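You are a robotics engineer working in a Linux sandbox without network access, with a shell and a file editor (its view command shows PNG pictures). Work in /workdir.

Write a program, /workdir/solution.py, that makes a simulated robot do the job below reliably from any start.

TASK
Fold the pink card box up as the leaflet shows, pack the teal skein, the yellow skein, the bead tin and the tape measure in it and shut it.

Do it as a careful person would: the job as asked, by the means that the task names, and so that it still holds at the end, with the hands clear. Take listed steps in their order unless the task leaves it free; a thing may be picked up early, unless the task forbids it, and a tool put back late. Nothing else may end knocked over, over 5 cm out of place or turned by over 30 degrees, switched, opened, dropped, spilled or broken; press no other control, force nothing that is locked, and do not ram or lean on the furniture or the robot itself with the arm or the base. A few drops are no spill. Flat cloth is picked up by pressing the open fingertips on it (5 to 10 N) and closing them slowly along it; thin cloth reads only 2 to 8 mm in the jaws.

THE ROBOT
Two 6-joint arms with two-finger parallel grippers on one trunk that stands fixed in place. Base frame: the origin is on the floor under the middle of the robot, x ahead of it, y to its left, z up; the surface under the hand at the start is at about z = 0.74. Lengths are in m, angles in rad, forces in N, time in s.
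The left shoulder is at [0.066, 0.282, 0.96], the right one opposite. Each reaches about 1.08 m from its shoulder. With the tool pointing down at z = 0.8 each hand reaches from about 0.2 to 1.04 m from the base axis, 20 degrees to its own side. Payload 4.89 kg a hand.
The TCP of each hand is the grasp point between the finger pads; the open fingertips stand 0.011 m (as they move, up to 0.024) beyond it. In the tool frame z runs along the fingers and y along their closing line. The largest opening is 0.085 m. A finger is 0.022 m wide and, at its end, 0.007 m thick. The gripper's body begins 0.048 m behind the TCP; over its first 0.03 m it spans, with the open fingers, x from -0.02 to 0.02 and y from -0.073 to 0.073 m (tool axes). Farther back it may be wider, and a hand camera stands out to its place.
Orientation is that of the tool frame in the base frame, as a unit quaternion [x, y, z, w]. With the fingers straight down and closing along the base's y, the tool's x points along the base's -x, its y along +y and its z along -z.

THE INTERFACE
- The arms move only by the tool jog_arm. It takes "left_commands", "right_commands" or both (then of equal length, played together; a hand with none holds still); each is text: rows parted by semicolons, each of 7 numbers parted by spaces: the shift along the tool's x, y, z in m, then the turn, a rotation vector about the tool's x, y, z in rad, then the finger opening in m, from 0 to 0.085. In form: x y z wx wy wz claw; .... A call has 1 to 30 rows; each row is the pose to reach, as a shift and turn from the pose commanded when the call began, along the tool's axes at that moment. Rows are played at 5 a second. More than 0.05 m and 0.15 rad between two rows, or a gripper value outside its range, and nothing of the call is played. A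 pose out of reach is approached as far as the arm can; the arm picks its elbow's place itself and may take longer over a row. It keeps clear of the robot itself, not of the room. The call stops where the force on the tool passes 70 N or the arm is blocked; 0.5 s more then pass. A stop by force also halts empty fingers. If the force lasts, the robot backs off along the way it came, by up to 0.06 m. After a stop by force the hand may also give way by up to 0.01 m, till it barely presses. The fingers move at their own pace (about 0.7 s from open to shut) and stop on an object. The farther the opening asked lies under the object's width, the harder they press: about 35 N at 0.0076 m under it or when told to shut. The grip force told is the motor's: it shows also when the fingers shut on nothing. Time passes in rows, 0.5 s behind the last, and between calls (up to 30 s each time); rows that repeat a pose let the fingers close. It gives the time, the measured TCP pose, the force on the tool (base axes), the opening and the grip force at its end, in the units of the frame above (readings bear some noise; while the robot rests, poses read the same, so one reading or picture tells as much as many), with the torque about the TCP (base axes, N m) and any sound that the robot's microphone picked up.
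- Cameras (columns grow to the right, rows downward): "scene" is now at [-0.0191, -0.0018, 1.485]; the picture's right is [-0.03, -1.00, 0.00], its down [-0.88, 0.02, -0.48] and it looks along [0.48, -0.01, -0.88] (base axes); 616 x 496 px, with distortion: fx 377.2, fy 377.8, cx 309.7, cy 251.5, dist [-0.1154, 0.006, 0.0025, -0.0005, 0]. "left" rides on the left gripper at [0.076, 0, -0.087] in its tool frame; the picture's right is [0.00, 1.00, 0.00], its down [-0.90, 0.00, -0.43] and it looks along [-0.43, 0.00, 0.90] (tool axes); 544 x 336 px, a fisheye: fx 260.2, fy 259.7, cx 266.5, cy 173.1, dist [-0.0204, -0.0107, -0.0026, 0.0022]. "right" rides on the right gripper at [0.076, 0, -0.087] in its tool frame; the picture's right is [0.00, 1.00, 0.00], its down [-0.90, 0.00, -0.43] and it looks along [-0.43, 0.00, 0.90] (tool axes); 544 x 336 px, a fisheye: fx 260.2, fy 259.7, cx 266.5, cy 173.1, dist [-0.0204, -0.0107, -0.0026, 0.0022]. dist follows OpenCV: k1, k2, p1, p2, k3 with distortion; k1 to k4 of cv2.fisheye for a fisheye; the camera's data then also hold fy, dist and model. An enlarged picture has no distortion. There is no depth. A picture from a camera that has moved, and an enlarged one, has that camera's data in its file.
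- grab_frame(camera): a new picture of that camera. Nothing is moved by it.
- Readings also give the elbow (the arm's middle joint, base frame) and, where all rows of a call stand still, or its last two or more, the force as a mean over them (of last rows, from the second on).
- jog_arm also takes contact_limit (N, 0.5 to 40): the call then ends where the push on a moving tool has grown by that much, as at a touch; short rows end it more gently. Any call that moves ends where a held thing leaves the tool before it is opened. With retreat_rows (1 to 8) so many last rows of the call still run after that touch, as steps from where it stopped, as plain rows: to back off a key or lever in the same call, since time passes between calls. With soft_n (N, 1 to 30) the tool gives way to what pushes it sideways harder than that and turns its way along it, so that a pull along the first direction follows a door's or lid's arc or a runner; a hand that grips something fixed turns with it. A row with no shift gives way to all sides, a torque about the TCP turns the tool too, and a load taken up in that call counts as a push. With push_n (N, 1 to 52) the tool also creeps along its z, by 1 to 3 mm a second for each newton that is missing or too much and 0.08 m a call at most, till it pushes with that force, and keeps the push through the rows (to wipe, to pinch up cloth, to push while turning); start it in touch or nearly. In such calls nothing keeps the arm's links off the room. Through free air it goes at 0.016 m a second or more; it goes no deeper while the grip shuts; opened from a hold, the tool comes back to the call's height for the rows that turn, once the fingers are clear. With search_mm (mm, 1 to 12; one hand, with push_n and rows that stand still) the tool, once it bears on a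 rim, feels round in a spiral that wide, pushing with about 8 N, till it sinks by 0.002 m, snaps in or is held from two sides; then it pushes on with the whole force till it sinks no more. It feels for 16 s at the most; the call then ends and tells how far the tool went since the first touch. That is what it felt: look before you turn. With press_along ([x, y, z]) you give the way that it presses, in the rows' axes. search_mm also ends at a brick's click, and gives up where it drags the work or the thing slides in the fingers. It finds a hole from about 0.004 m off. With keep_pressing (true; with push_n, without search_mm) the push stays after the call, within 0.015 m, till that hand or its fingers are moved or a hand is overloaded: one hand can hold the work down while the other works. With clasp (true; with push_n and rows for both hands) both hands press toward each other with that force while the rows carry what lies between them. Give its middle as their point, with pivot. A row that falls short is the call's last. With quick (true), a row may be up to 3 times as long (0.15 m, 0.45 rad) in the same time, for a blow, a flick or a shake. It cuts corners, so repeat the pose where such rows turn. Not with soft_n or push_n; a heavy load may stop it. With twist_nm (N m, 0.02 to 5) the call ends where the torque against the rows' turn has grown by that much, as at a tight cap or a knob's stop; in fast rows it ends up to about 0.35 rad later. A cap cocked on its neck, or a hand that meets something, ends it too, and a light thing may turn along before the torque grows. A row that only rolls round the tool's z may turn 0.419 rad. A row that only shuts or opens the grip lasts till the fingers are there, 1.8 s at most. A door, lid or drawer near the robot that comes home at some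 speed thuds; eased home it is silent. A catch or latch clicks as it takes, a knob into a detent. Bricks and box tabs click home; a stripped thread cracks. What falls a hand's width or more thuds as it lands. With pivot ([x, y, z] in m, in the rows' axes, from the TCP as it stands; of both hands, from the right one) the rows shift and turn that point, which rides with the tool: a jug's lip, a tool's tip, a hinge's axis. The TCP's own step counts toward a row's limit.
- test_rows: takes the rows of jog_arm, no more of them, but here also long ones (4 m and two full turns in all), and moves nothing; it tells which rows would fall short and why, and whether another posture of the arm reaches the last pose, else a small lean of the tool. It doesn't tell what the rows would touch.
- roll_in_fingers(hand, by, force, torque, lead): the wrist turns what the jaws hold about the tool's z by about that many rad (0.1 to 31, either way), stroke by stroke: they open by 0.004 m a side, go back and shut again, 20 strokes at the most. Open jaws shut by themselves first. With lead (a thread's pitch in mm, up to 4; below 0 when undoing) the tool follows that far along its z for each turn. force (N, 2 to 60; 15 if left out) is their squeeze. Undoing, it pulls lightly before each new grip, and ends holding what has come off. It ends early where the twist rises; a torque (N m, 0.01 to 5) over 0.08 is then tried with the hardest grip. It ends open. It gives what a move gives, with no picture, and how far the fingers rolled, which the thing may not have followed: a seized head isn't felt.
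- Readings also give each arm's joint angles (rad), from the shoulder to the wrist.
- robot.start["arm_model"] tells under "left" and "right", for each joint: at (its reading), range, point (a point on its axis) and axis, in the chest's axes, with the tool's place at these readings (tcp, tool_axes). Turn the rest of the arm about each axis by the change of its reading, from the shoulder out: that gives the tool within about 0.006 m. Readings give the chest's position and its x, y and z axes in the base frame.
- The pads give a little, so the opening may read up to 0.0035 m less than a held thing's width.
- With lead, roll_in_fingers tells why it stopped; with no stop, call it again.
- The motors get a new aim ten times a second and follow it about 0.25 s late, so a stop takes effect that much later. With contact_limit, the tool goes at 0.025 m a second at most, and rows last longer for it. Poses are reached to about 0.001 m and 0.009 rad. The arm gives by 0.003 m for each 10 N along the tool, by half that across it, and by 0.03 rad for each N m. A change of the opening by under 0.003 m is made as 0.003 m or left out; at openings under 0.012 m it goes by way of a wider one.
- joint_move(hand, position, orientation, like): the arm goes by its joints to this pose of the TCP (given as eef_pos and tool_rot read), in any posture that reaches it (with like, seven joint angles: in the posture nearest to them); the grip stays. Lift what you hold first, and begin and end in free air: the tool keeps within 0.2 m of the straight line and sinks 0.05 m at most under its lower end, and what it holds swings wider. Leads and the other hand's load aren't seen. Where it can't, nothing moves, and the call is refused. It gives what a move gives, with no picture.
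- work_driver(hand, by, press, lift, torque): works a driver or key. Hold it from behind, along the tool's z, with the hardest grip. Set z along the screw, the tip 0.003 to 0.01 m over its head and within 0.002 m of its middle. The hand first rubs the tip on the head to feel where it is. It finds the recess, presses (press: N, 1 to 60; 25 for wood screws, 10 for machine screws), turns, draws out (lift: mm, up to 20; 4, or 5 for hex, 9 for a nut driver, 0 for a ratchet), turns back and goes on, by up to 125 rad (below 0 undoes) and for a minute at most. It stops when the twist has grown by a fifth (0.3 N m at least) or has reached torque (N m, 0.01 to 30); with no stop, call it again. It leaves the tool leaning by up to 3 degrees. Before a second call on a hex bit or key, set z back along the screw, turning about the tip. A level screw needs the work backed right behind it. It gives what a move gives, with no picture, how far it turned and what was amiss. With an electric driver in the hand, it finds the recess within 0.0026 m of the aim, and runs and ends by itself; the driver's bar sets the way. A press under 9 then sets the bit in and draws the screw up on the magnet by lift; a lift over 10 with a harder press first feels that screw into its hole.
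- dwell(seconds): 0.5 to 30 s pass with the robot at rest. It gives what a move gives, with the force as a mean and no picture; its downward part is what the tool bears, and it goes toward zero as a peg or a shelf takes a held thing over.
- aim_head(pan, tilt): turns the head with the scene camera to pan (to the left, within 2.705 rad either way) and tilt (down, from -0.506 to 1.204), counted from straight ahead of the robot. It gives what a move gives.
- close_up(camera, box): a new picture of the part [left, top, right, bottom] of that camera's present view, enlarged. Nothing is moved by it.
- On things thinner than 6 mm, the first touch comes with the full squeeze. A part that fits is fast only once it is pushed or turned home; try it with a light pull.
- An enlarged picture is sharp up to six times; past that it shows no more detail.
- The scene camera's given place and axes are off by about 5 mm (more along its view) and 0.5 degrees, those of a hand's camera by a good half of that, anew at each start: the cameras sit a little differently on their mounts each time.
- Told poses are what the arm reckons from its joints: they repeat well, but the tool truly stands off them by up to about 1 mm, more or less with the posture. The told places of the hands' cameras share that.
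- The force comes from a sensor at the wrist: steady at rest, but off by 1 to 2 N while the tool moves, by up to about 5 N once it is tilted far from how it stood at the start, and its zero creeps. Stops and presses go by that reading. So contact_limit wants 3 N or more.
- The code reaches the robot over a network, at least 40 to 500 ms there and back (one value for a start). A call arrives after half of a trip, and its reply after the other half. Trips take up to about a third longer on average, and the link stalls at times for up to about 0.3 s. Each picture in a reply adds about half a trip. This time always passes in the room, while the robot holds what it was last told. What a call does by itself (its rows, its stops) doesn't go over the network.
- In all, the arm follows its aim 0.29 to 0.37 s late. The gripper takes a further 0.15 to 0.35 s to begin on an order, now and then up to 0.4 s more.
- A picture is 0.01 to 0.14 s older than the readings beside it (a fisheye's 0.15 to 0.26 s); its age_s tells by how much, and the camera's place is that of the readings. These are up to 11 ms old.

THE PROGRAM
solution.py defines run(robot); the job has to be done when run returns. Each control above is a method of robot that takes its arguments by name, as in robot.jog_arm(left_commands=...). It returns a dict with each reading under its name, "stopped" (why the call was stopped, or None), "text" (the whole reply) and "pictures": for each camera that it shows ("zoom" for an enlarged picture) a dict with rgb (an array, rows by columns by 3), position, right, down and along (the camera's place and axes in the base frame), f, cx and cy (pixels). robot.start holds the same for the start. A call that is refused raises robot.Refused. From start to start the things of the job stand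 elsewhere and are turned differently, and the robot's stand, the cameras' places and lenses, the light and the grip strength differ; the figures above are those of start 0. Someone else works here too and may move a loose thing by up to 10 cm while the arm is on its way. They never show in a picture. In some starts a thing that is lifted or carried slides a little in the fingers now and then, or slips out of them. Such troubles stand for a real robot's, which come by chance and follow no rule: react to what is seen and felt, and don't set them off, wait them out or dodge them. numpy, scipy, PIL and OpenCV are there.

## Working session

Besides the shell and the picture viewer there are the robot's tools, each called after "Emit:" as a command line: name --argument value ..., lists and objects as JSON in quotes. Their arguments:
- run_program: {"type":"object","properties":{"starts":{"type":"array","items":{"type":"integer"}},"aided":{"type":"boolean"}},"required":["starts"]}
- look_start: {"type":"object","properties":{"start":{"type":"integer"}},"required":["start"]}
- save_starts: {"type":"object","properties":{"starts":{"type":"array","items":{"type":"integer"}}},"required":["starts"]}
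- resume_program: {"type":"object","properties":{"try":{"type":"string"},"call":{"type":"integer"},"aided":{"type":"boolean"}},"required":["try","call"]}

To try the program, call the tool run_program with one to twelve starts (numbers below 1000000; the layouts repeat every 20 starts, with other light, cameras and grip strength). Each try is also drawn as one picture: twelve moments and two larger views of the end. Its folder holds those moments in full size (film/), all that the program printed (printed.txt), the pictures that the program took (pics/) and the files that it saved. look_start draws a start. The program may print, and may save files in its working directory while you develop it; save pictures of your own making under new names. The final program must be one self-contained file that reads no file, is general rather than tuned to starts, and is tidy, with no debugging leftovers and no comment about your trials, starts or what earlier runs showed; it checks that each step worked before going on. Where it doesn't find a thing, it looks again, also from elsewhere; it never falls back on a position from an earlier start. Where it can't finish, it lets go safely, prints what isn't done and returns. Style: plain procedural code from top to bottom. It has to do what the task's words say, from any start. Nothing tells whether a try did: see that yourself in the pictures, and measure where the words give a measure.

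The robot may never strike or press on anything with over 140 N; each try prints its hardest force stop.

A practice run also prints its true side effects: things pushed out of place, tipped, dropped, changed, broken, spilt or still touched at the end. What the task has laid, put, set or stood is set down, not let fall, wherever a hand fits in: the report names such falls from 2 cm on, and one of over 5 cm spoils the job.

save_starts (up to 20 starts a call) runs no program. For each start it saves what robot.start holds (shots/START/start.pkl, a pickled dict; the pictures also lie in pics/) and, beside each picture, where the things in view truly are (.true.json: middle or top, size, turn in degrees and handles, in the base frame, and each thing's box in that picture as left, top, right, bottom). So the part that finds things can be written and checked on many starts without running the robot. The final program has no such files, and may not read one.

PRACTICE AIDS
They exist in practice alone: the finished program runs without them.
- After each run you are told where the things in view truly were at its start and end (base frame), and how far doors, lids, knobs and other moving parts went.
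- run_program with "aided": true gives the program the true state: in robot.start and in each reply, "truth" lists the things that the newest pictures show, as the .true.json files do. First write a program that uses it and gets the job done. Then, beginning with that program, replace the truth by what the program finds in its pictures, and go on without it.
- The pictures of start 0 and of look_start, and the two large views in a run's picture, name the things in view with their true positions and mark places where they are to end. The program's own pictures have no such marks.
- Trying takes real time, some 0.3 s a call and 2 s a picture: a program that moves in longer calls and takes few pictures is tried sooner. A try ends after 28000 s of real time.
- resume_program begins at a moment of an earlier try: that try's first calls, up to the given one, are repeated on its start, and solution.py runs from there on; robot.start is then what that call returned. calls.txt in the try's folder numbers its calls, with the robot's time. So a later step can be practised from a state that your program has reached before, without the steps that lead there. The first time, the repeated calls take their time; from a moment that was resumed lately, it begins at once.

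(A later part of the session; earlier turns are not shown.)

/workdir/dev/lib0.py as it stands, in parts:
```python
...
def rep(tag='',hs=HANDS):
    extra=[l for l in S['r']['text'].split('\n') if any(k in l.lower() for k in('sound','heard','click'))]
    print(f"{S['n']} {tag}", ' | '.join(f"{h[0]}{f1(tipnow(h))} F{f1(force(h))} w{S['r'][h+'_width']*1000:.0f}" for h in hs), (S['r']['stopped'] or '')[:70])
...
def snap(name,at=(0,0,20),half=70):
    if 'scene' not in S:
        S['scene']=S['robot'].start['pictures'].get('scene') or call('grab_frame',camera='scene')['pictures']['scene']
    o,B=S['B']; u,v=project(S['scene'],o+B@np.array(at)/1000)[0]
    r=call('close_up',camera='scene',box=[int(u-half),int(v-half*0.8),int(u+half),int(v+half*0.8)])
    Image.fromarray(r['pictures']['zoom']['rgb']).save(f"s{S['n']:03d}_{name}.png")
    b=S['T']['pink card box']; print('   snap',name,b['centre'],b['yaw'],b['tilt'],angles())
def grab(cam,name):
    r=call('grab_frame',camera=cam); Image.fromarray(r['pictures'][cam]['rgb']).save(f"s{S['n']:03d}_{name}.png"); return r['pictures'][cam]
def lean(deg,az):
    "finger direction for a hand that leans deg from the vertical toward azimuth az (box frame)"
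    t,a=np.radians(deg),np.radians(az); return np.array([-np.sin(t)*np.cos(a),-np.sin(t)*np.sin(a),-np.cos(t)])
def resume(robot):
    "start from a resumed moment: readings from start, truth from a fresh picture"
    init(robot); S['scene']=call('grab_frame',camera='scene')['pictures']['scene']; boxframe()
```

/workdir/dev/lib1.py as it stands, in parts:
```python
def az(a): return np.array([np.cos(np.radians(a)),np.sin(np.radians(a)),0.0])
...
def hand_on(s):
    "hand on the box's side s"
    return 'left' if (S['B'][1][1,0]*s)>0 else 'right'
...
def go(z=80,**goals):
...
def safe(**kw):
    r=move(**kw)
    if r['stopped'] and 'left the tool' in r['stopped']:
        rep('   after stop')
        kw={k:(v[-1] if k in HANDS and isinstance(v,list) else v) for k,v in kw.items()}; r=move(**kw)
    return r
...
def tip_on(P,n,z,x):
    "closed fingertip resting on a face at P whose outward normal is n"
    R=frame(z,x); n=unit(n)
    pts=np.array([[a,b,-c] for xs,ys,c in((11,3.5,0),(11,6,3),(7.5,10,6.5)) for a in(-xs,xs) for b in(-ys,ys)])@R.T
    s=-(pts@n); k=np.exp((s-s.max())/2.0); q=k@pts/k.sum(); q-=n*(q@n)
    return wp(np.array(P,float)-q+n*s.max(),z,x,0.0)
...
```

View /workdir/dev/sheet.png

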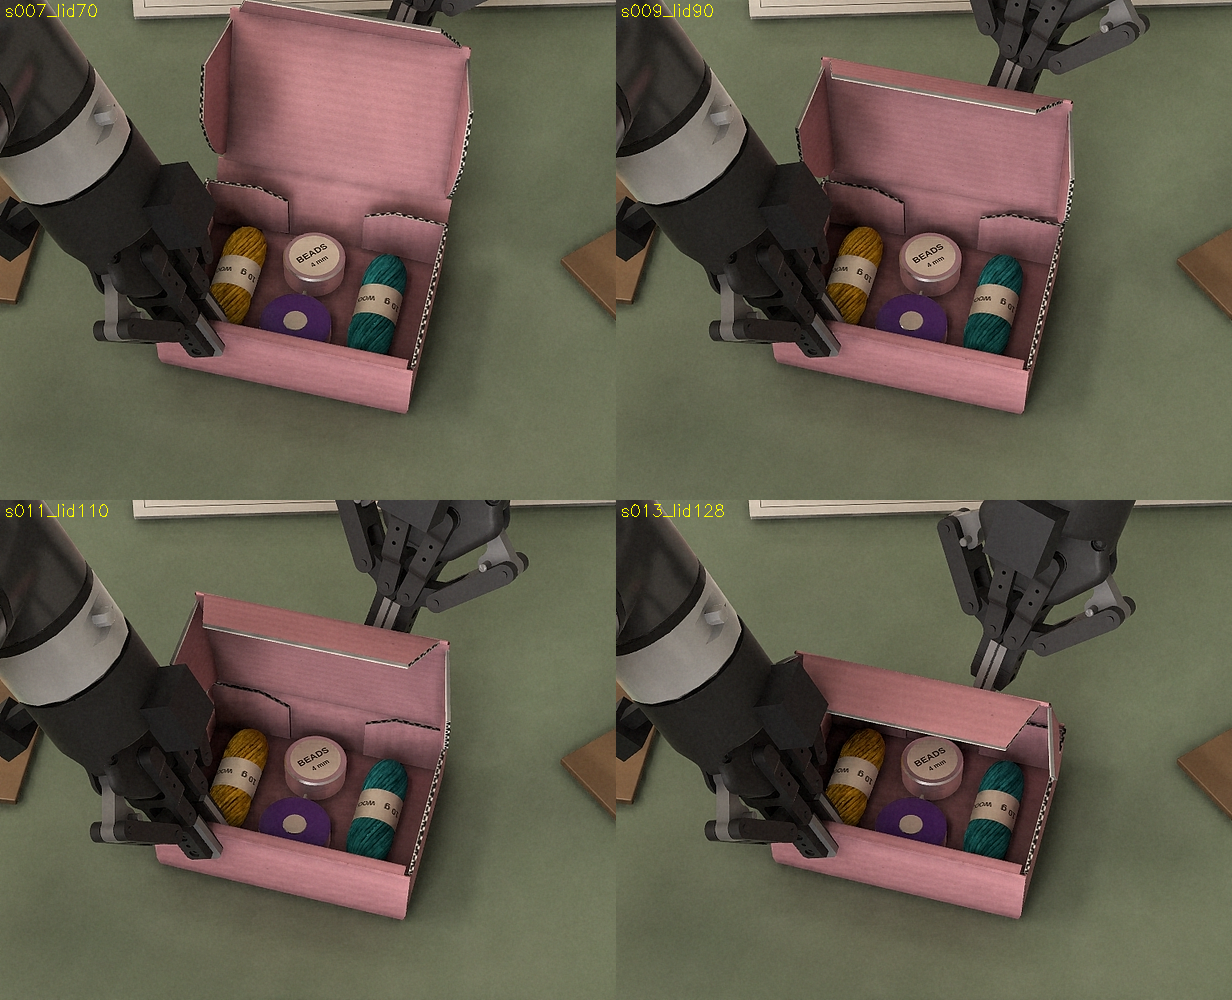

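```bash
cd /workdir; ls; ls dev; cat dev/lib0.py
```

```text
__pycache__
dev
pics
runs
shots
solution.py
start0
e1.py
e10.py
e11.py
e12.py
e13.py
e14.py
e15.py
e16.py
e17.py
e2.py
e3.py
e4.py
e5.py
e6.py
e7.py
e8.py
e9.py
geo.py
lay.py
lib0.py
lib1.py
m0.png
m1.png
mk
mont.py
port.png
port.py
rect.png
rect.py
sheet.png
sheet.py
top.png
top.py
import numpy as np, time
from PIL import Image
from scipy.spatial.transform import Rotation as Rot
HANDS=('left','right')
S={'cmd':{},'n':0}
def unit(v):
    v=np.array(v,float); return v/np.linalg.norm(v)
def tip_len(w):
    return 0.011+np.sqrt(0.0575**2-(w/2-0.0057)**2)-0.044
def meas(h):
    r=S['r']; return np.array(r[h+'_eef_pos']),Rot.from_quat(r[h+'_tool_rot']).as_matrix()
def sync(h):
    p,R=meas(h); S['cmd'][h]=(p,R,S['cmd'][h][2] if h in S['cmd'] else min(0.085,max(0,S['r'][h+'_width'])))
def init(robot):
    S['robot']=robot; S['r']=robot.start; S['T']={}
    for h in HANDS: sync(h)
    note(robot.start)
def note(r):
    for t in r.get('truth') or []:
        S['T'][t['name'].replace('pink card box ','')]=t
def boxframe():
    b=S['T']['pink card box']; a=np.radians(b['yaw'])
    S['B']=(np.array([b['centre'][0],b['centre'][1],0.74]),Rot.from_euler('z',a).as_matrix())
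def frame(z,x):
    z=unit(z); x=np.array(x,float); x=unit(x-z*(x@z)); return np.array([x,np.cross(z,x),z]).T
def wp(tip,z,x,w=0.0):
    "tip in mm, box frame"
    o,B=S['B']; R=B@frame(z,x)
    return (o+B@np.array(tip)/1000-R[:,2]*tip_len(w),R,w)
def tipnow(h):
    p,R=meas(h); o,B=S['B']; return B.T@(p+R[:,2]*tip_len(max(0,S['r'][h+'_width']))-o)*1000
def force(h):
    return S['B'][1].T@np.array(S['r'][h+'_ft_force'])
def f1(v): return '('+' '.join(f'{x:.1f}' for x in v)+')'
def rep(tag='',hs=HANDS):
    extra=[l for l in S['r']['text'].split('\n') if any(k in l.lower() for k in('sound','heard','click'))]
    print(f"{S['n']} {tag}", ' | '.join(f"{h[0]}{f1(tipnow(h))} F{f1(force(h))} w{S['r'][h+'_width']*1000:.0f}" for h in hs), (S['r']['stopped'] or '')[:70])
def call(name,**kw):
    r=getattr(S['robot'],name)(**kw); S['n']+=1
    if 'left_eef_pos' in r: S['r']=r
    note(r)
    snd=[l for l in r.get('text','').split('\n') if any(k in l.lower() for k in('sound','heard','click','thud'))]
    if snd: print('   SOUND',S['n'],snd)
    return r
def move(left=None,right=None,step=0.04,turn=0.13,tag='',**kw):
    paths={h:(p if isinstance(p,list) else [p]) for h,p in (('left',left),('right',right)) if p is not None}
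    n=max(len(p) for p in paths.values())
    rows={h:[] for h in paths}; cur={h:S['cmd'][h] for h in paths}
    for i in range(n):
        tg={h:p[min(i,len(p)-1)] for h,p in paths.items()}
        rv={h:Rot.from_matrix(cur[h][1].T@tg[h][1]).as_rotvec() for h in paths}
        k=int(np.ceil(max(1e-6,max(max(np.linalg.norm(tg[h][0]-cur[h][0])/step,np.linalg.norm(rv[h])/turn) for h in paths))))
        for h in paths:
            for j in range(1,k+1):
                f=j/k; rows[h].append((cur[h][0]*(1-f)+tg[h][0]*f,cur[h][1]@Rot.from_rotvec(rv[h]*f).as_matrix(),cur[h][2]*(1-f)+tg[h][2]*f))
        cur=tg
    N=len(next(iter(rows.values())))
    for a in range(0,N,30):
        args={}
        for h in paths:
            p0,R0,_=S['cmd'][h]
            args[h+'_commands']='; '.join(' '.join(f'{v:.5f}' for v in (*(R0.T@(p-p0)),*Rot.from_matrix(R0.T@R).as_rotvec(),min(0.085,max(0,w)))) for p,R,w in rows[h][a:a+30])
        r=call('jog_arm',**args,**kw)
        for h in paths: S['cmd'][h]=rows[h][a:a+30][-1]
        if r['stopped'] or 'push_n' in kw:
            for h in paths: sync(h)
            if r['stopped']: break
    if tag or (r['stopped'] and 'contact_limit' not in kw): rep(tag,list(paths))
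    return r
def shift(h,d,w=None):
    p,R,w0=S['cmd'][h]; return (p+S['B'][1]@np.array(d)/1000,R,w0 if w is None else w)
def project(pic,P):
    import cv2
    d=np.atleast_2d(P)-pic['position']; c=np.c_[d@pic['right'],d@pic['down'],d@pic['along']]
    x,y=c[:,0]/c[:,2],c[:,1]/c[:,2]; k=pic.get('dist'); 
    if k is not None and pic.get('model')=='fisheye':
        r=np.hypot(c[:,0],c[:,1])+1e-12; t=np.arctan2(r,c[:,2]); td=t*(1+k[0]*t**2+k[1]*t**4+k[2]*t**6+k[3]*t**8); x,y=c[:,0]/r*td,c[:,1]/r*td
    elif k is not None:
        r2=x*x+y*y; g=1+k[0]*r2+k[1]*r2**2+k[4]*r2**3; x,y=x*g+2*k[2]*x*y+k[3]*(r2+2*x*x),y*g+k[2]*(r2+2*y*y)+2*k[3]*x*y
    return np.c_[x*pic['f']+pic['cx'],y*pic.get('fy',pic['f'])+pic['cy']]
def angles():
    return ' '.join(f"{k}={t['now']}" for k,t in sorted(S['T'].items()) if 'now' in t and abs(t['now'])>0.5)
def snap(name,at=(0,0,20),half=70):
    if 'scene' not in S:
        S['scene']=S['robot'].start['pictures'].get('scene') or call('grab_frame',camera='scene')['pictures']['scene']
    o,B=S['B']; u,v=project(S['scene'],o+B@np.array(at)/1000)[0]
    r=call('close_up',camera='scene',box=[int(u-half),int(v-half*0.8),int(u+half),int(v+half*0.8)])
    Image.fromarray(r['pictures']['zoom']['rgb']).save(f"s{S['n']:03d}_{name}.png")
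    b=S['T']['pink card box']; print('   snap',name,b['centre'],b['yaw'],b['tilt'],angles())
def grab(cam,name):
    r=call('grab_frame',camera=cam); Image.fromarray(r['pictures'][cam]['rgb']).save(f"s{S['n']:03d}_{name}.png"); return r['pictures'][cam]
def lean(deg,az):
    "finger direction for a hand that leans deg from the vertical toward azimuth az (box frame)"
    t,a=np.radians(deg),np.radians(az); return np.array([-np.sin(t)*np.cos(a),-np.sin(t)*np.sin(a),-np.cos(t)])
def resume(robot):
    "start from a resumed moment: readings from start, truth from a fresh picture"
    init(robot); S['scene']=call('grab_frame',camera='scene')['pictures']['scene']; boxframe()
```

```bash
cd /workdir; cat dev/lib1.py; cat dev/mk; cat dev/e17.py
```

```text
def az(a): return np.array([np.cos(np.radians(a)),np.sin(np.radians(a)),0.0])
UP=np.array([0,0,1.0])
def hand_on(s):
    "hand on the box's side s"
    return 'left' if (S['B'][1][1,0]*s)>0 else 'right'
def wrap(a): return (a+np.pi)%(2*np.pi)-np.pi
def wrist_zero(h,p,z):
    sg=1 if h=='left' else -1; wr=p-0.242*z-np.array([0.06,0.42*sg,0])
    a=np.arctan2(wr[1],wr[0])+sg*np.arcsin(0.134/np.hypot(wr[0],wr[1]))
    return frame(z,np.cross([-np.sin(a),np.cos(a),0],z))
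def split(h,p,R):
    x=wrist_zero(h,p,R[:,2]).T@R[:,0]; return R[:,2],np.arctan2(x[1],x[0])
def route(h,goal,n=6):
    a=S['cmd'][h]; l0,y0=split(h,a[0],a[1]); l1,y1=split(h,goal[0],goal[1]); out=[]
    if abs(y1)>2.92: print('!! J6',h,np.degrees(y1))
    for f in np.linspace(0,1,n+1)[1:]:
        p=a[0]+(goal[0]-a[0])*f; z=unit(l0+(l1-l0)*f)
        out.append((p,wrist_zero(h,p,z)@Rot.from_euler('z',y0+(y1-y0)*f).as_matrix(),a[2]+(goal[2]-a[2])*min(1,2*f)))
    return out
def raised(p,z):
    tip=p[0][2]+p[1][2,2]*tip_len(p[2]); return (p[0]+UP*max(0,0.74+z/1000-tip),p[1],p[2])
def go(z=80,**goals):
    "up, over and down"
    up={h:raised(S['cmd'][h],z) for h in goals}
    if any(up[h][0][2]-S['cmd'][h][0][2]>0.002 for h in goals): move(**up,step=0.03)
    rt={h:route(h,raised(g,z)) for h,g in goals.items()}
    if max(abs(split(h,*S['cmd'][h][:2])[1]-split(h,*g[:2])[1]) for h,g in goals.items())>2.6:
        move(**{h:r[:3] for h,r in rt.items()}); rt={h:r[3:] for h,r in rt.items()}
    r=move(**{h:rt[h]+[goals[h]] for h in goals},step=0.03)
    for h in goals:
        e=np.linalg.norm(meas(h)[0]-goals[h][0])
        if e>0.004 or r['stopped']: print('!! go',h,e,r['stopped'])
        sync(h)
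def safe(**kw):
    r=move(**kw)
    if r['stopped'] and 'left the tool' in r['stopped']:
        rep('   after stop')
        kw={k:(v[-1] if k in HANDS and isinstance(v,list) else v) for k,v in kw.items()}; r=move(**kw)
    return r
def hold_pose(at,a,ln=22,w=0.05,z=12,cam=1):
    return wp((at[0],at[1],z),lean(ln,a),cam*az(a),w)
def press(h,F,ln=22):
    z=3+11*np.sin(np.radians(ln))
    d=tipnow(h)[2]-z
    move(**{h:[shift(h,(0,0,-d+1)),shift(h,(0,0,-d-F/2.6))]},step=0.004)
    f=force(h); move(**{h:shift(h,(f[0]/2.6,f[1]/2.6,(f[2]-F)/2.6))},tag='held')
def edge_pose(h0,a,r,z,ln,w,cam=1):
    "front edge of the finger ends r outside hinge point h0, z above the table"
    n=az(a); t=np.radians(ln); back=n*np.cos(t)-UP*np.sin(t)
    return wp(np.array([h0[0],h0[1],0])+n*r+UP*z+11*back,lean(ln,a),cam*n,w)
def lift_edge(h,h0,a,L,w,top=45,cam=1,F=17):
    ln=5
    move(**{h:[edge_pose(h0,a,L+6,4.5,ln,w,cam),edge_pose(h0,a,L+6,0,ln,w,cam)]},step=0.004,tag='seat')
    z0=np.clip((force(h)[2]-3.5)/2.6,-3,3)
    move(**{h:[edge_pose(h0,a,L+6,z0,ln,w,cam),edge_pose(h0,a,L-F/2.4-0.5,z0,ln,w,cam)]},step=0.003,tag='in')
    f=force(h)@az(a); d=F/2.4+0.5+np.clip((F-f)/2.4,-4,4)
    P=[edge_pose(h0,a,L-d,z0,ln,w,cam)]
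    for t in np.radians(np.arange(3,top+1,3)):
        P.append(edge_pose(h0,a,L*np.cos(t)-d*np.cos(t*0.6),z0+1.3+L*np.sin(t)-d*np.sin(t*0.6),ln,w,cam))
    safe(**{h:P},step=0.004,tag='lifted')
    safe(**{h:edge_pose(h0,a,L+5,z0+L*np.sin(t),ln,w,cam)},step=0.008)
def push_pose(h0,a,L,th,w,cam=1,ln=10,k=13):
    t=np.radians(th); l=np.radians(ln); zmin=22*np.sin(l)+0.7
    if th<90-ln:
        r=L*np.cos(t)+1.5*np.sin(t); z=1.5+L*np.sin(t)-1.5*np.cos(t)
        kk=min(k,(z-zmin)/np.cos(l)); r-=kk*np.sin(l); z-=kk*np.cos(l)
    else:
        r=(L-k)*np.cos(t)+1.5*np.sin(t); z=1.5+(L-k)*np.sin(t)-1.5*np.cos(t)
    return edge_pose(h0,a,r,z,ln,w,cam)
def push_over(h,h0,a,L,w,lo,hi,cam=1,hold=4,**kw):
    first=push_pose(h0,a,L,lo,w,cam,**kw)
    P=[(first[0]+S['B'][1]@az(a)*0.007,first[1],w)]+[push_pose(h0,a,L,t,w,cam,**kw) for t in np.linspace(lo,hi,int((hi-lo)/7)+2)]
    safe(**{h:P},step=0.012,tag=f'over {hi}')
    if hold: call('dwell',seconds=hold)
    if S.get('peek'): snap('max',(h0[0],h0[1],20),55)
    end=max(0.6*hi-5,30)
    P=[push_pose(h0,a,L,t,w,cam,**kw) for t in np.linspace(hi,end,7)[1:]]
    safe(**{h:P+[(P[-1][0]+S['B'][1]@az(a)*0.022,P[-1][1],w)]},step=0.012)
def ear_pose(sx,sy,al,r=38,z=14,out=0,tilt=8):
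    t=np.radians(al); Q=Rot.from_euler('y',sx*tilt,degrees=True).as_matrix()
    d=Q@np.array([-sx*np.sin(t),sy*np.cos(t),0]); n=Q@np.array([sx*np.cos(t),sy*np.sin(t),0])
    R=frame(lean(12,90*sy)+np.array([-sx*0.14,0,0]),(sx,0,0))
    pts=np.array([[x,y,-b] for xs,ys,b in((11,4,0),(11,6,4),(7.5,11,6.5)) for x in(-xs,xs) for y in(-ys,ys)])@R.T
    return wp(np.array([sx*81.5,sy*58,1.5])+Q@UP*z+d*r+n*(1.5+out+(-(pts@n)).max()),R[:,2],R[:,0],0.0)
def fold_ear(h,sx,sy,hi,hold=4):
    safe(**{h:[ear_pose(sx,sy,t) for t in np.linspace(0,hi,16)]},step=0.012,tag=f'ear {hi}')
    call('dwell',seconds=hold)
    if S.get('peek'): snap('max',(sx*60,sy*50,20),55)
    safe(**{h:[ear_pose(sx,sy,t) for t in np.linspace(hi,40,8)[1:]]+[ear_pose(sx,sy,0,out=25)]},step=0.02)
def jaws(o,i,X=0,cam=1):
    "outer and inner pad tips in the box's (Y,z) plane"
    o,i=np.array(o,float),np.array(i,float); d=i-o; w=np.linalg.norm(d); d/=w; m=(o+i)/2
    return wp((X,m[0],m[1]),(0,d[1],-d[0]),(cam,0,0),w/1000)
def look(h,name):
    grab(h,name); b=S['T']['pink card box']; print('   look',name,b['centre'],b['yaw'],b['tilt'],angles())
def short():
    T=S['T']; g=lambda k:T[k]['now'] if k in T else None
    return f"front {g('front wall')} top {g('wall top')} inner {g('inner wall')} sides {g('left side')} {g('right side')} fears {g('left front ear')} {g('right front ear')} bears {g('left back ear')} {g('right back ear')} back {g('back wall')} lid {g('lid')} flap {g('lid flap')} wings {g('left lid wing')} {g('right lid wing')}"
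def angles(): return short().replace("None","?")[:S.get("cut",200)]
def rx(d): return Rot.from_euler('x',d,degrees=True).as_matrix()
def tip_on(P,n,z,x):
    "closed fingertip resting on a face at P whose outward normal is n"
    R=frame(z,x); n=unit(n)
    pts=np.array([[a,b,-c] for xs,ys,c in((11,3.5,0),(11,6,3),(7.5,10,6.5)) for a in(-xs,xs) for b in(-ys,ys)])@R.T
    s=-(pts@n); k=np.exp((s-s.max())/2.0); q=k@pts/k.sum(); q-=n*(q@n)
    return wp(np.array(P,float)-q+n*s.max(),z,x,0.0)
def pinch_front(h,X,ln=15,w=0.04,z=22):
    s=np.sign(X); return wp((X,-57.9,z),lean(ln,90-90*s),(s,0,0),w)
def wing_pose(s,th,w):
    Q=rx(th); return wp(np.array([77*s,61.5,1.5])+Q@np.array([0,120,19]),Q@lean(25,90),Q@np.array([0,-1,0]),w)
#!/bin/bash
cd /workdir; cat dev/lib0.py dev/lib1.py dev/$1.py > solution.py; python3 -m py_compile solution.py
def chain(Th,thf):
    be=min(Th,90); u=lambda d:np.array([0,np.cos(np.radians(d)),np.sin(np.radians(d))])
    H=np.array([0,61.5,1.5])+47.8*u(be); return H,u(Th),u(Th-90),H+113.1*u(Th),u(Th+thf),u(Th+thf-90)
def lid_pose(Th,X=35,out=0):
    H,d,n,*_=chain(Th,0); z=lean(22,55); x=az(70)
    if Th<75:
        P=H+113.1*d+1.5*n+z*16+[X,out,0]
        return tip_on(P,(0,1,0),z,x)
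    return tip_on(H+d*np.interp(Th,[75,100],[95,82])+n*(1.5+out)+[X,0,0],n,z,x)
def flap_pose(Th,thf,X=-30,out=0,r=25):
    H,d,n,F,fd,fn=chain(Th,thf)
    return tip_on(F+fd*r+fn*(1.5+out)+[X,0,0],fn,lean(22,235),az(250))
def run(robot):
    resume(robot)
    A,B=hand_on(1),hand_on(-1)
    def st(t): rep(t); snap(t,(0,10,60),80)
    go(z=170,**{B:pinch_front(B,-45,ln=25,w=0.022,z=32),A:lid_pose(42,out=25)})
    safe(**{B:[pinch_front(B,-45,ln=25,w=0,z=32)]*5})
    for lo,hi in((42,70),(70,90),(90,110),(110,128)):
        safe(**{A:[lid_pose(t) for t in np.linspace(lo,hi,5)]},step=0.012); st(f'lid{hi}')
```

```bash
cd /workdir; for f in e10 e11 e12 e13 e14 e15 e16; do echo "#### $f"; cat dev/$f.py; done; cat dev/sheet.py; ls runs
```

```text
#### e10
def run(robot):
    init(robot); boxframe(); S['peek']=1
    for s in (1,-1):
        W,H=hand_on(s),hand_on(-s); a=90-90*s; h0=(81.5*s,0)
        go(**{H:hold_pose((-30*s,0),a+180,w=0.03),W:edge_pose(h0,a,58,10,5,0.04)})
        press(H,32)
        lift_edge(W,h0,a,48.5,0.04)
        push_over(W,h0,a,48.5,0.04,16,140)
        snap('side',(60*s,0,20),70); boxframe()
        for sy in(-1,1):
            safe(**{W:ear_pose(s,sy,0,out=25)})
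            fold_ear(W,s,sy,140)
            snap('ear',(60*s,0,20),70); boxframe()
        safe(**{H:shift(H,(0,0,20))})
    go(**{h:wp((200*s,0,150),lean(0,0),(s,0,0)) for s,h in((1,hand_on(1)),(-1,hand_on(-1)))})
    snap('end',(0,0,20),60)
#### e11
def run(robot):
    resume(robot); S['peek']=1
    W,H=hand_on(1),hand_on(-1)
    h0=(0,-113)
    go(z=90,**{H:hold_pose((-10,15),150,w=0.03),W:edge_pose(h0,270,60,10,5,0.036)})
    press(H,32)
    lift_edge(W,h0,270,49.5,0.036)
    snap('lift',(0,-110,20),70)
    push_over(W,h0,270,49.5,0.036,16,150)
    snap('inner',(0,-110,20),70); boxframe()
#### e12
def run(robot):
    resume(robot)
    W,H=hand_on(1),hand_on(-1)
    h0=(0,-61.5)
    safe(**{H:shift(H,(0,0,20))})
    go(z=80,**{H:hold_pose((0,33),90,ln=28,w=0.0,z=14)}); press(H,36,28)
    safe(**{W:[shift(W,(0,-10,0)),edge_pose(h0,270,75,6,5,0.036)]},step=0.02)
    lift_edge(W,h0,270,56.7,0.036)
    look(H,'lift')
    L=50;w=0.036
    safe(**{W:[edge_pose(h0,270,62,4.5,10,w)]+[push_pose(h0,270,L,t,w) for t in np.linspace(16,65,8)]},step=0.012)
    for t in (72,80,88,96):
        safe(**{W:push_pose(h0,270,L,t,w)},step=0.004); rep(str(t)); look(H,f'p{t}')
    call('dwell',seconds=3)
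    safe(**{W:[push_pose(h0,270,L,t,w) for t in np.linspace(90,40,6)]+[edge_pose(h0,270,70,20,10,w)]},step=0.012)
    look(H,'rest')
#### e13
def run(robot):
    resume(robot)
    W,H=hand_on(1),hand_on(-1)
    def wall(phi,r=36): t=np.radians(phi); return np.array([-61.5-r*np.cos(t)-1.5*np.sin(t),1.5+r*np.sin(t)-1.5*np.cos(t)])
    d=85*np.array([np.cos(0.78),np.sin(0.78)])
    o=wall(45)+[-25,0]
    safe(**{W:shift(W,(0,-30,0))})
    go(z=30,**{W:jaws(o,o+d)})
    safe(**{W:[jaws(wall(p),wall(p)+d) for p in (45,55,65,75,85,91)]},step=0.01,tag='up'); snap('up',(0,-55,40),50); look(H,'x')
    for o,i in (((-63,38),(-26,70)),((-63,38),(-24,56.5)),((-63,32),(-26,44)),((-63,26),(-33,30)),((-63,19),(-44,20)),((-63,16),(-52,16)),((-59,16),(-57,16))):
        g=jaws(o,i)
        safe(**{W:g},step=0.004,turn=0.04); safe(**{W:[g,g]},tag=str(i)); print(S['r'][W+'_grasp_force']); snap('r',(0,-55,40),50)
#### e14
def run(robot):
    resume(robot); S["cut"]=48
    W,H=hand_on(1),hand_on(-1)
    def st(t): rep(t); print('   grip',S['r'][W+'_grasp_force']); snap('r',(0,-55,40),50)
    S['cmd'][H]=wp((-58,-57,46),lean(35,180),(-1,0,0))
    call('dwell',seconds=2)
    safe(**{H:wp((-58,-57,60),lean(35,180),(-1,0,0))},step=0.004); st('eased')
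    for w in (13,9):
        g=jaws((-63,14),(-63+w,14)); safe(**{W:[g]*6},step=0.004); st(f'w {w}')
    for z in (54,50,46,42,39,36):
        safe(**{H:wp((-58,-56,z),lean(35,180),(-1,0,0))},step=0.002); st(f'top {z}')
    safe(**{W:[shift(W,(0,0,0),0.03)]*4}); st('open')
    safe(**{H:shift(H,(0,0,40))}); st('off')
#### e15
def run(robot):
    resume(robot); S['peek']=0
    S['B']=(S['B'][0],Rot.from_euler('z',-96.5,degrees=True).as_matrix())
    for s in (1,-1):
        W,H=hand_on(s),hand_on(-s); a=90-90*s; h0=(77*s,180)
        go(z=90,**{H:hold_pose((-22*s,175),a+180,ln=22,w=0.0),W:edge_pose(h0,a,50,10,5,0.018)})
        press(H,32)
        lift_edge(W,h0,a,40.3,0.018)
        push_over(W,h0,a,40.3,0.018,16,140)
        snap('wing',(0,180,20),70)
        safe(**{H:shift(H,(0,0,20))})
    W,H=hand_on(1),hand_on(-1); h0=(0,222.4)
    go(z=90,**{H:hold_pose((-25,140),210,ln=22,w=0.0),W:edge_pose(h0,90,50,10,5,0.036,cam=-1)})
    press(H,32)
    lift_edge(W,h0,90,40.1,0.036,cam=-1)
    push_over(W,h0,90,40.1,0.036,16,105,cam=-1)
    snap('flap',(0,180,20),70)
    safe(**{H:shift(H,(0,0,20))}); boxframe()
    h0=(0,61.5)
    go(z=90,**{H:hold_pose((0,-15),270,ln=15,w=0.0),W:edge_pose(h0,90,185,10,5,0.036,cam=-1)})
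    press(H,25,15)
    lift_edge(W,h0,90,162,0.036,cam=-1,top=21,F=11)
    snap('lid',(0,150,20),70)
    push_over(W,h0,90,162,0.036,6,92,cam=-1,k=20)
    snap('lid',(0,100,60),70)
#### e16
def carry(h,t,ang,w,to,wopen):
    c=np.array(t['centre']); a=np.radians(ang); V=(0,0,-1)
    cands=[frame(V,(sg*np.cos(a),sg*np.sin(a),0)) for sg in(1,-1)]
    R=min(cands,key=lambda R:abs(split(h,c,R)[1]))
    p=np.array([c[0],c[1],0.746+0.005+tip_len(w)])
    go(z=90,**{h:(p,R,w+0.02)})
    safe(**{h:[(p,R,w-0.006)]*5},tag='grip'); print(S['r'][h+'_grasp_force'])
    g=wp((to[0],to[1],3+5+1),V,(0,-1,0),w); g=(g[0],g[1],w-0.006)
    go(z=100,**{h:g}); rep('down',[h])
    safe(**{h:[(g[0],g[1],wopen)]*5}); safe(**{h:shift(h,(0,0,100))})
    go(z=120,**{h:wp((200*(1 if h=='right' else -1),0,120),V,(0,-1,0),0.05)})
def run(robot):
    resume(robot)
    W,H=hand_on(1),hand_on(-1)
    safe(**{H:shift(H,(0,0,20))})
    go(z=90,**{H:pinch_front(H,-45),W:wing_pose(1,0,0.035)})
    safe(**{H:[pinch_front(H,-45,w=0)]*6,W:[wing_pose(1,0,0)]*6},tag='pinched')
    for lo,hi in((0,15),(15,45),(45,86)):
        safe(**{W:[wing_pose(1,t,0) for t in np.linspace(lo,hi,6)]},step=0.012,turn=0.08); rep(f'raised {hi}'); snap('lid',(0,80,60),80)
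    call('dwell',seconds=3)
    safe(**{W:[wing_pose(1,t,0) for t in np.linspace(86,54,6)]},step=0.012,turn=0.08)
    safe(**{W:[wing_pose(1,54,0.035)]*4,H:[pinch_front(H,-45)]*4})
    p,R,w=S['cmd'][W]; safe(**{W:(p-R[:,2]*0.05,R,w)})
    go(z=160,**{h:wp((200*s,-50,160),lean(0,0),(0,-1,0),0.05) for s,h in((1,W),(-1,H))})
    snap('lid',(0,80,60),80); boxframe()
    r=call('grab_frame',camera='scene'); T=r['truth']; boxframe()
    for t in T:
        if 'card box' not in t['name']: print(t)
    r=call('close_up',camera='scene',box=[0,100,250,300]); sk=[t for t in r['truth'] if t['name']=='skein']
    r=call('close_up',camera='scene',box=[380,100,615,300])
    t=S['T']['tape measure']; carry('right',t,t['yaw'],0.047,(0,-19),0.055)
    t=S['T']['bead tin']; carry('right',t,0,0.042,(0,33),0.05)
    for t,X in zip(sk,(49,-49)): carry('left',t,t['yaw'],0.030,(X,4),0.034)
    snap('packed',(0,30,30),70)
import sys,glob,os,numpy as np,cv2
from PIL import Image
d=sys.argv[1] if len(sys.argv)>1 and sys.argv[1]!='-' else sorted(glob.glob('runs/*'))[-1]
pat=sys.argv[2] if len(sys.argv)>2 else 's*.png'
fs=sorted(glob.glob(d+'/'+pat)); 
if len(sys.argv)>3: fs=eval('fs'+sys.argv[3])
n=len(fs); c=2 if n<=4 else 3 if n<=9 else 4; w=1500//c if n>4 else 616; h=int(w*500/616)
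out=np.zeros((h*((n+c-1)//c),w*c,3),'u1')
for i,f in enumerate(fs):
    im=np.array(Image.open(f).convert('RGB')); k=min(w/im.shape[1],h/im.shape[0]); im=cv2.resize(im,None,fx=k,fy=k,interpolation=cv2.INTER_AREA)[:h,:w].copy()
    cv2.putText(im,os.path.basename(f)[:-4],(4,16),0,0.55,(255,255,0),1); out[i//c*h:i//c*h+im.shape[0],i%c*w:i%c*w+im.shape[1]]=im
Image.fromarray(out).save('dev/sheet.png'); print(d,n)
002_start0
003_start6
004_start6
005_start6
006_start6
007_start6
008_start6
009_start6
010_start6
011_start6
012_start6
013_start6
014_start6
015_start6
016_start6
017_start6
018_start6
019_start6
020_start6
021_start6
022_start6
023_start6
024_start6
025_start6
026_start6
027_start6
028_start6
```

View /workdir/start0/pics/000_scene.png

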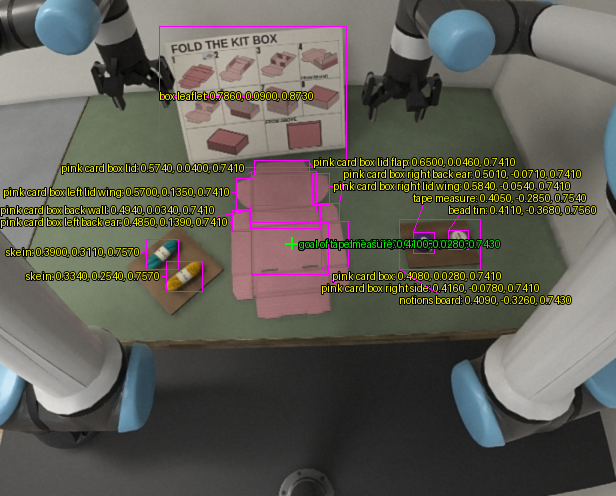

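```bash
cd /workdir; cat > dev/e18.py <<'E'
def chain(Th,thf):
    be=min(Th,90); u=lambda d:np.array([0,np.cos(np.radians(d)),np.sin(np.radians(d))])
    H=np.array([0,61.5,1.5])+47.8*u(be); return H,u(Th),u(Th-90),H+113.1*u(Th),u(Th+thf),u(Th+thf-90)
def lid_pose(Th,X=30,out=0,r=None):
    H,d,n,*_=chain(Th,0); z=lean(22,55); x=az(70)
    if Th<75:
        P=H+113.1*d+1.5*n+z*16+[X,out,0]
        return tip_on(P,(0,1,0),z,x)
    return tip_on(H+d*(r or np.interp(Th,[75,100],[95,82]))+n*(1.5+out)+[X,0,0],n,z,x)
def flap_pose(Th,thf,X=-25,out=0,r=25):
    H,d,n,F,fd,fn=chain(Th,thf)
    return tip_on(F+fd*r+fn*(1.5+out)+[X,0,0],fn,lean(35,235),az(250))
def run(robot):
    resume(robot)
    A,B=hand_on(1),hand_on(-1)
    def st(t): rep(t); snap(t,(0,10,60),80)
    top=lambda z:tip_on((-35,-58,z),(0,0,1),lean(45,250),az(250))
    go(z=170,**{B:top(62),A:lid_pose(42,out=25)})
    safe(**{B:top(47)},step=0.004)
    for lo,hi in((42,70),(70,90),(90,115),(115,125),(125,133),(133,140)):
        safe(**{A:[lid_pose(t) for t in np.linspace(lo,hi,5)]},step=0.012)
        if hi>100: st(f'lid{hi}')
    grab(A,'A'); grab(B,'B')
E
dev/mk e18
```

```text
(no output)
```

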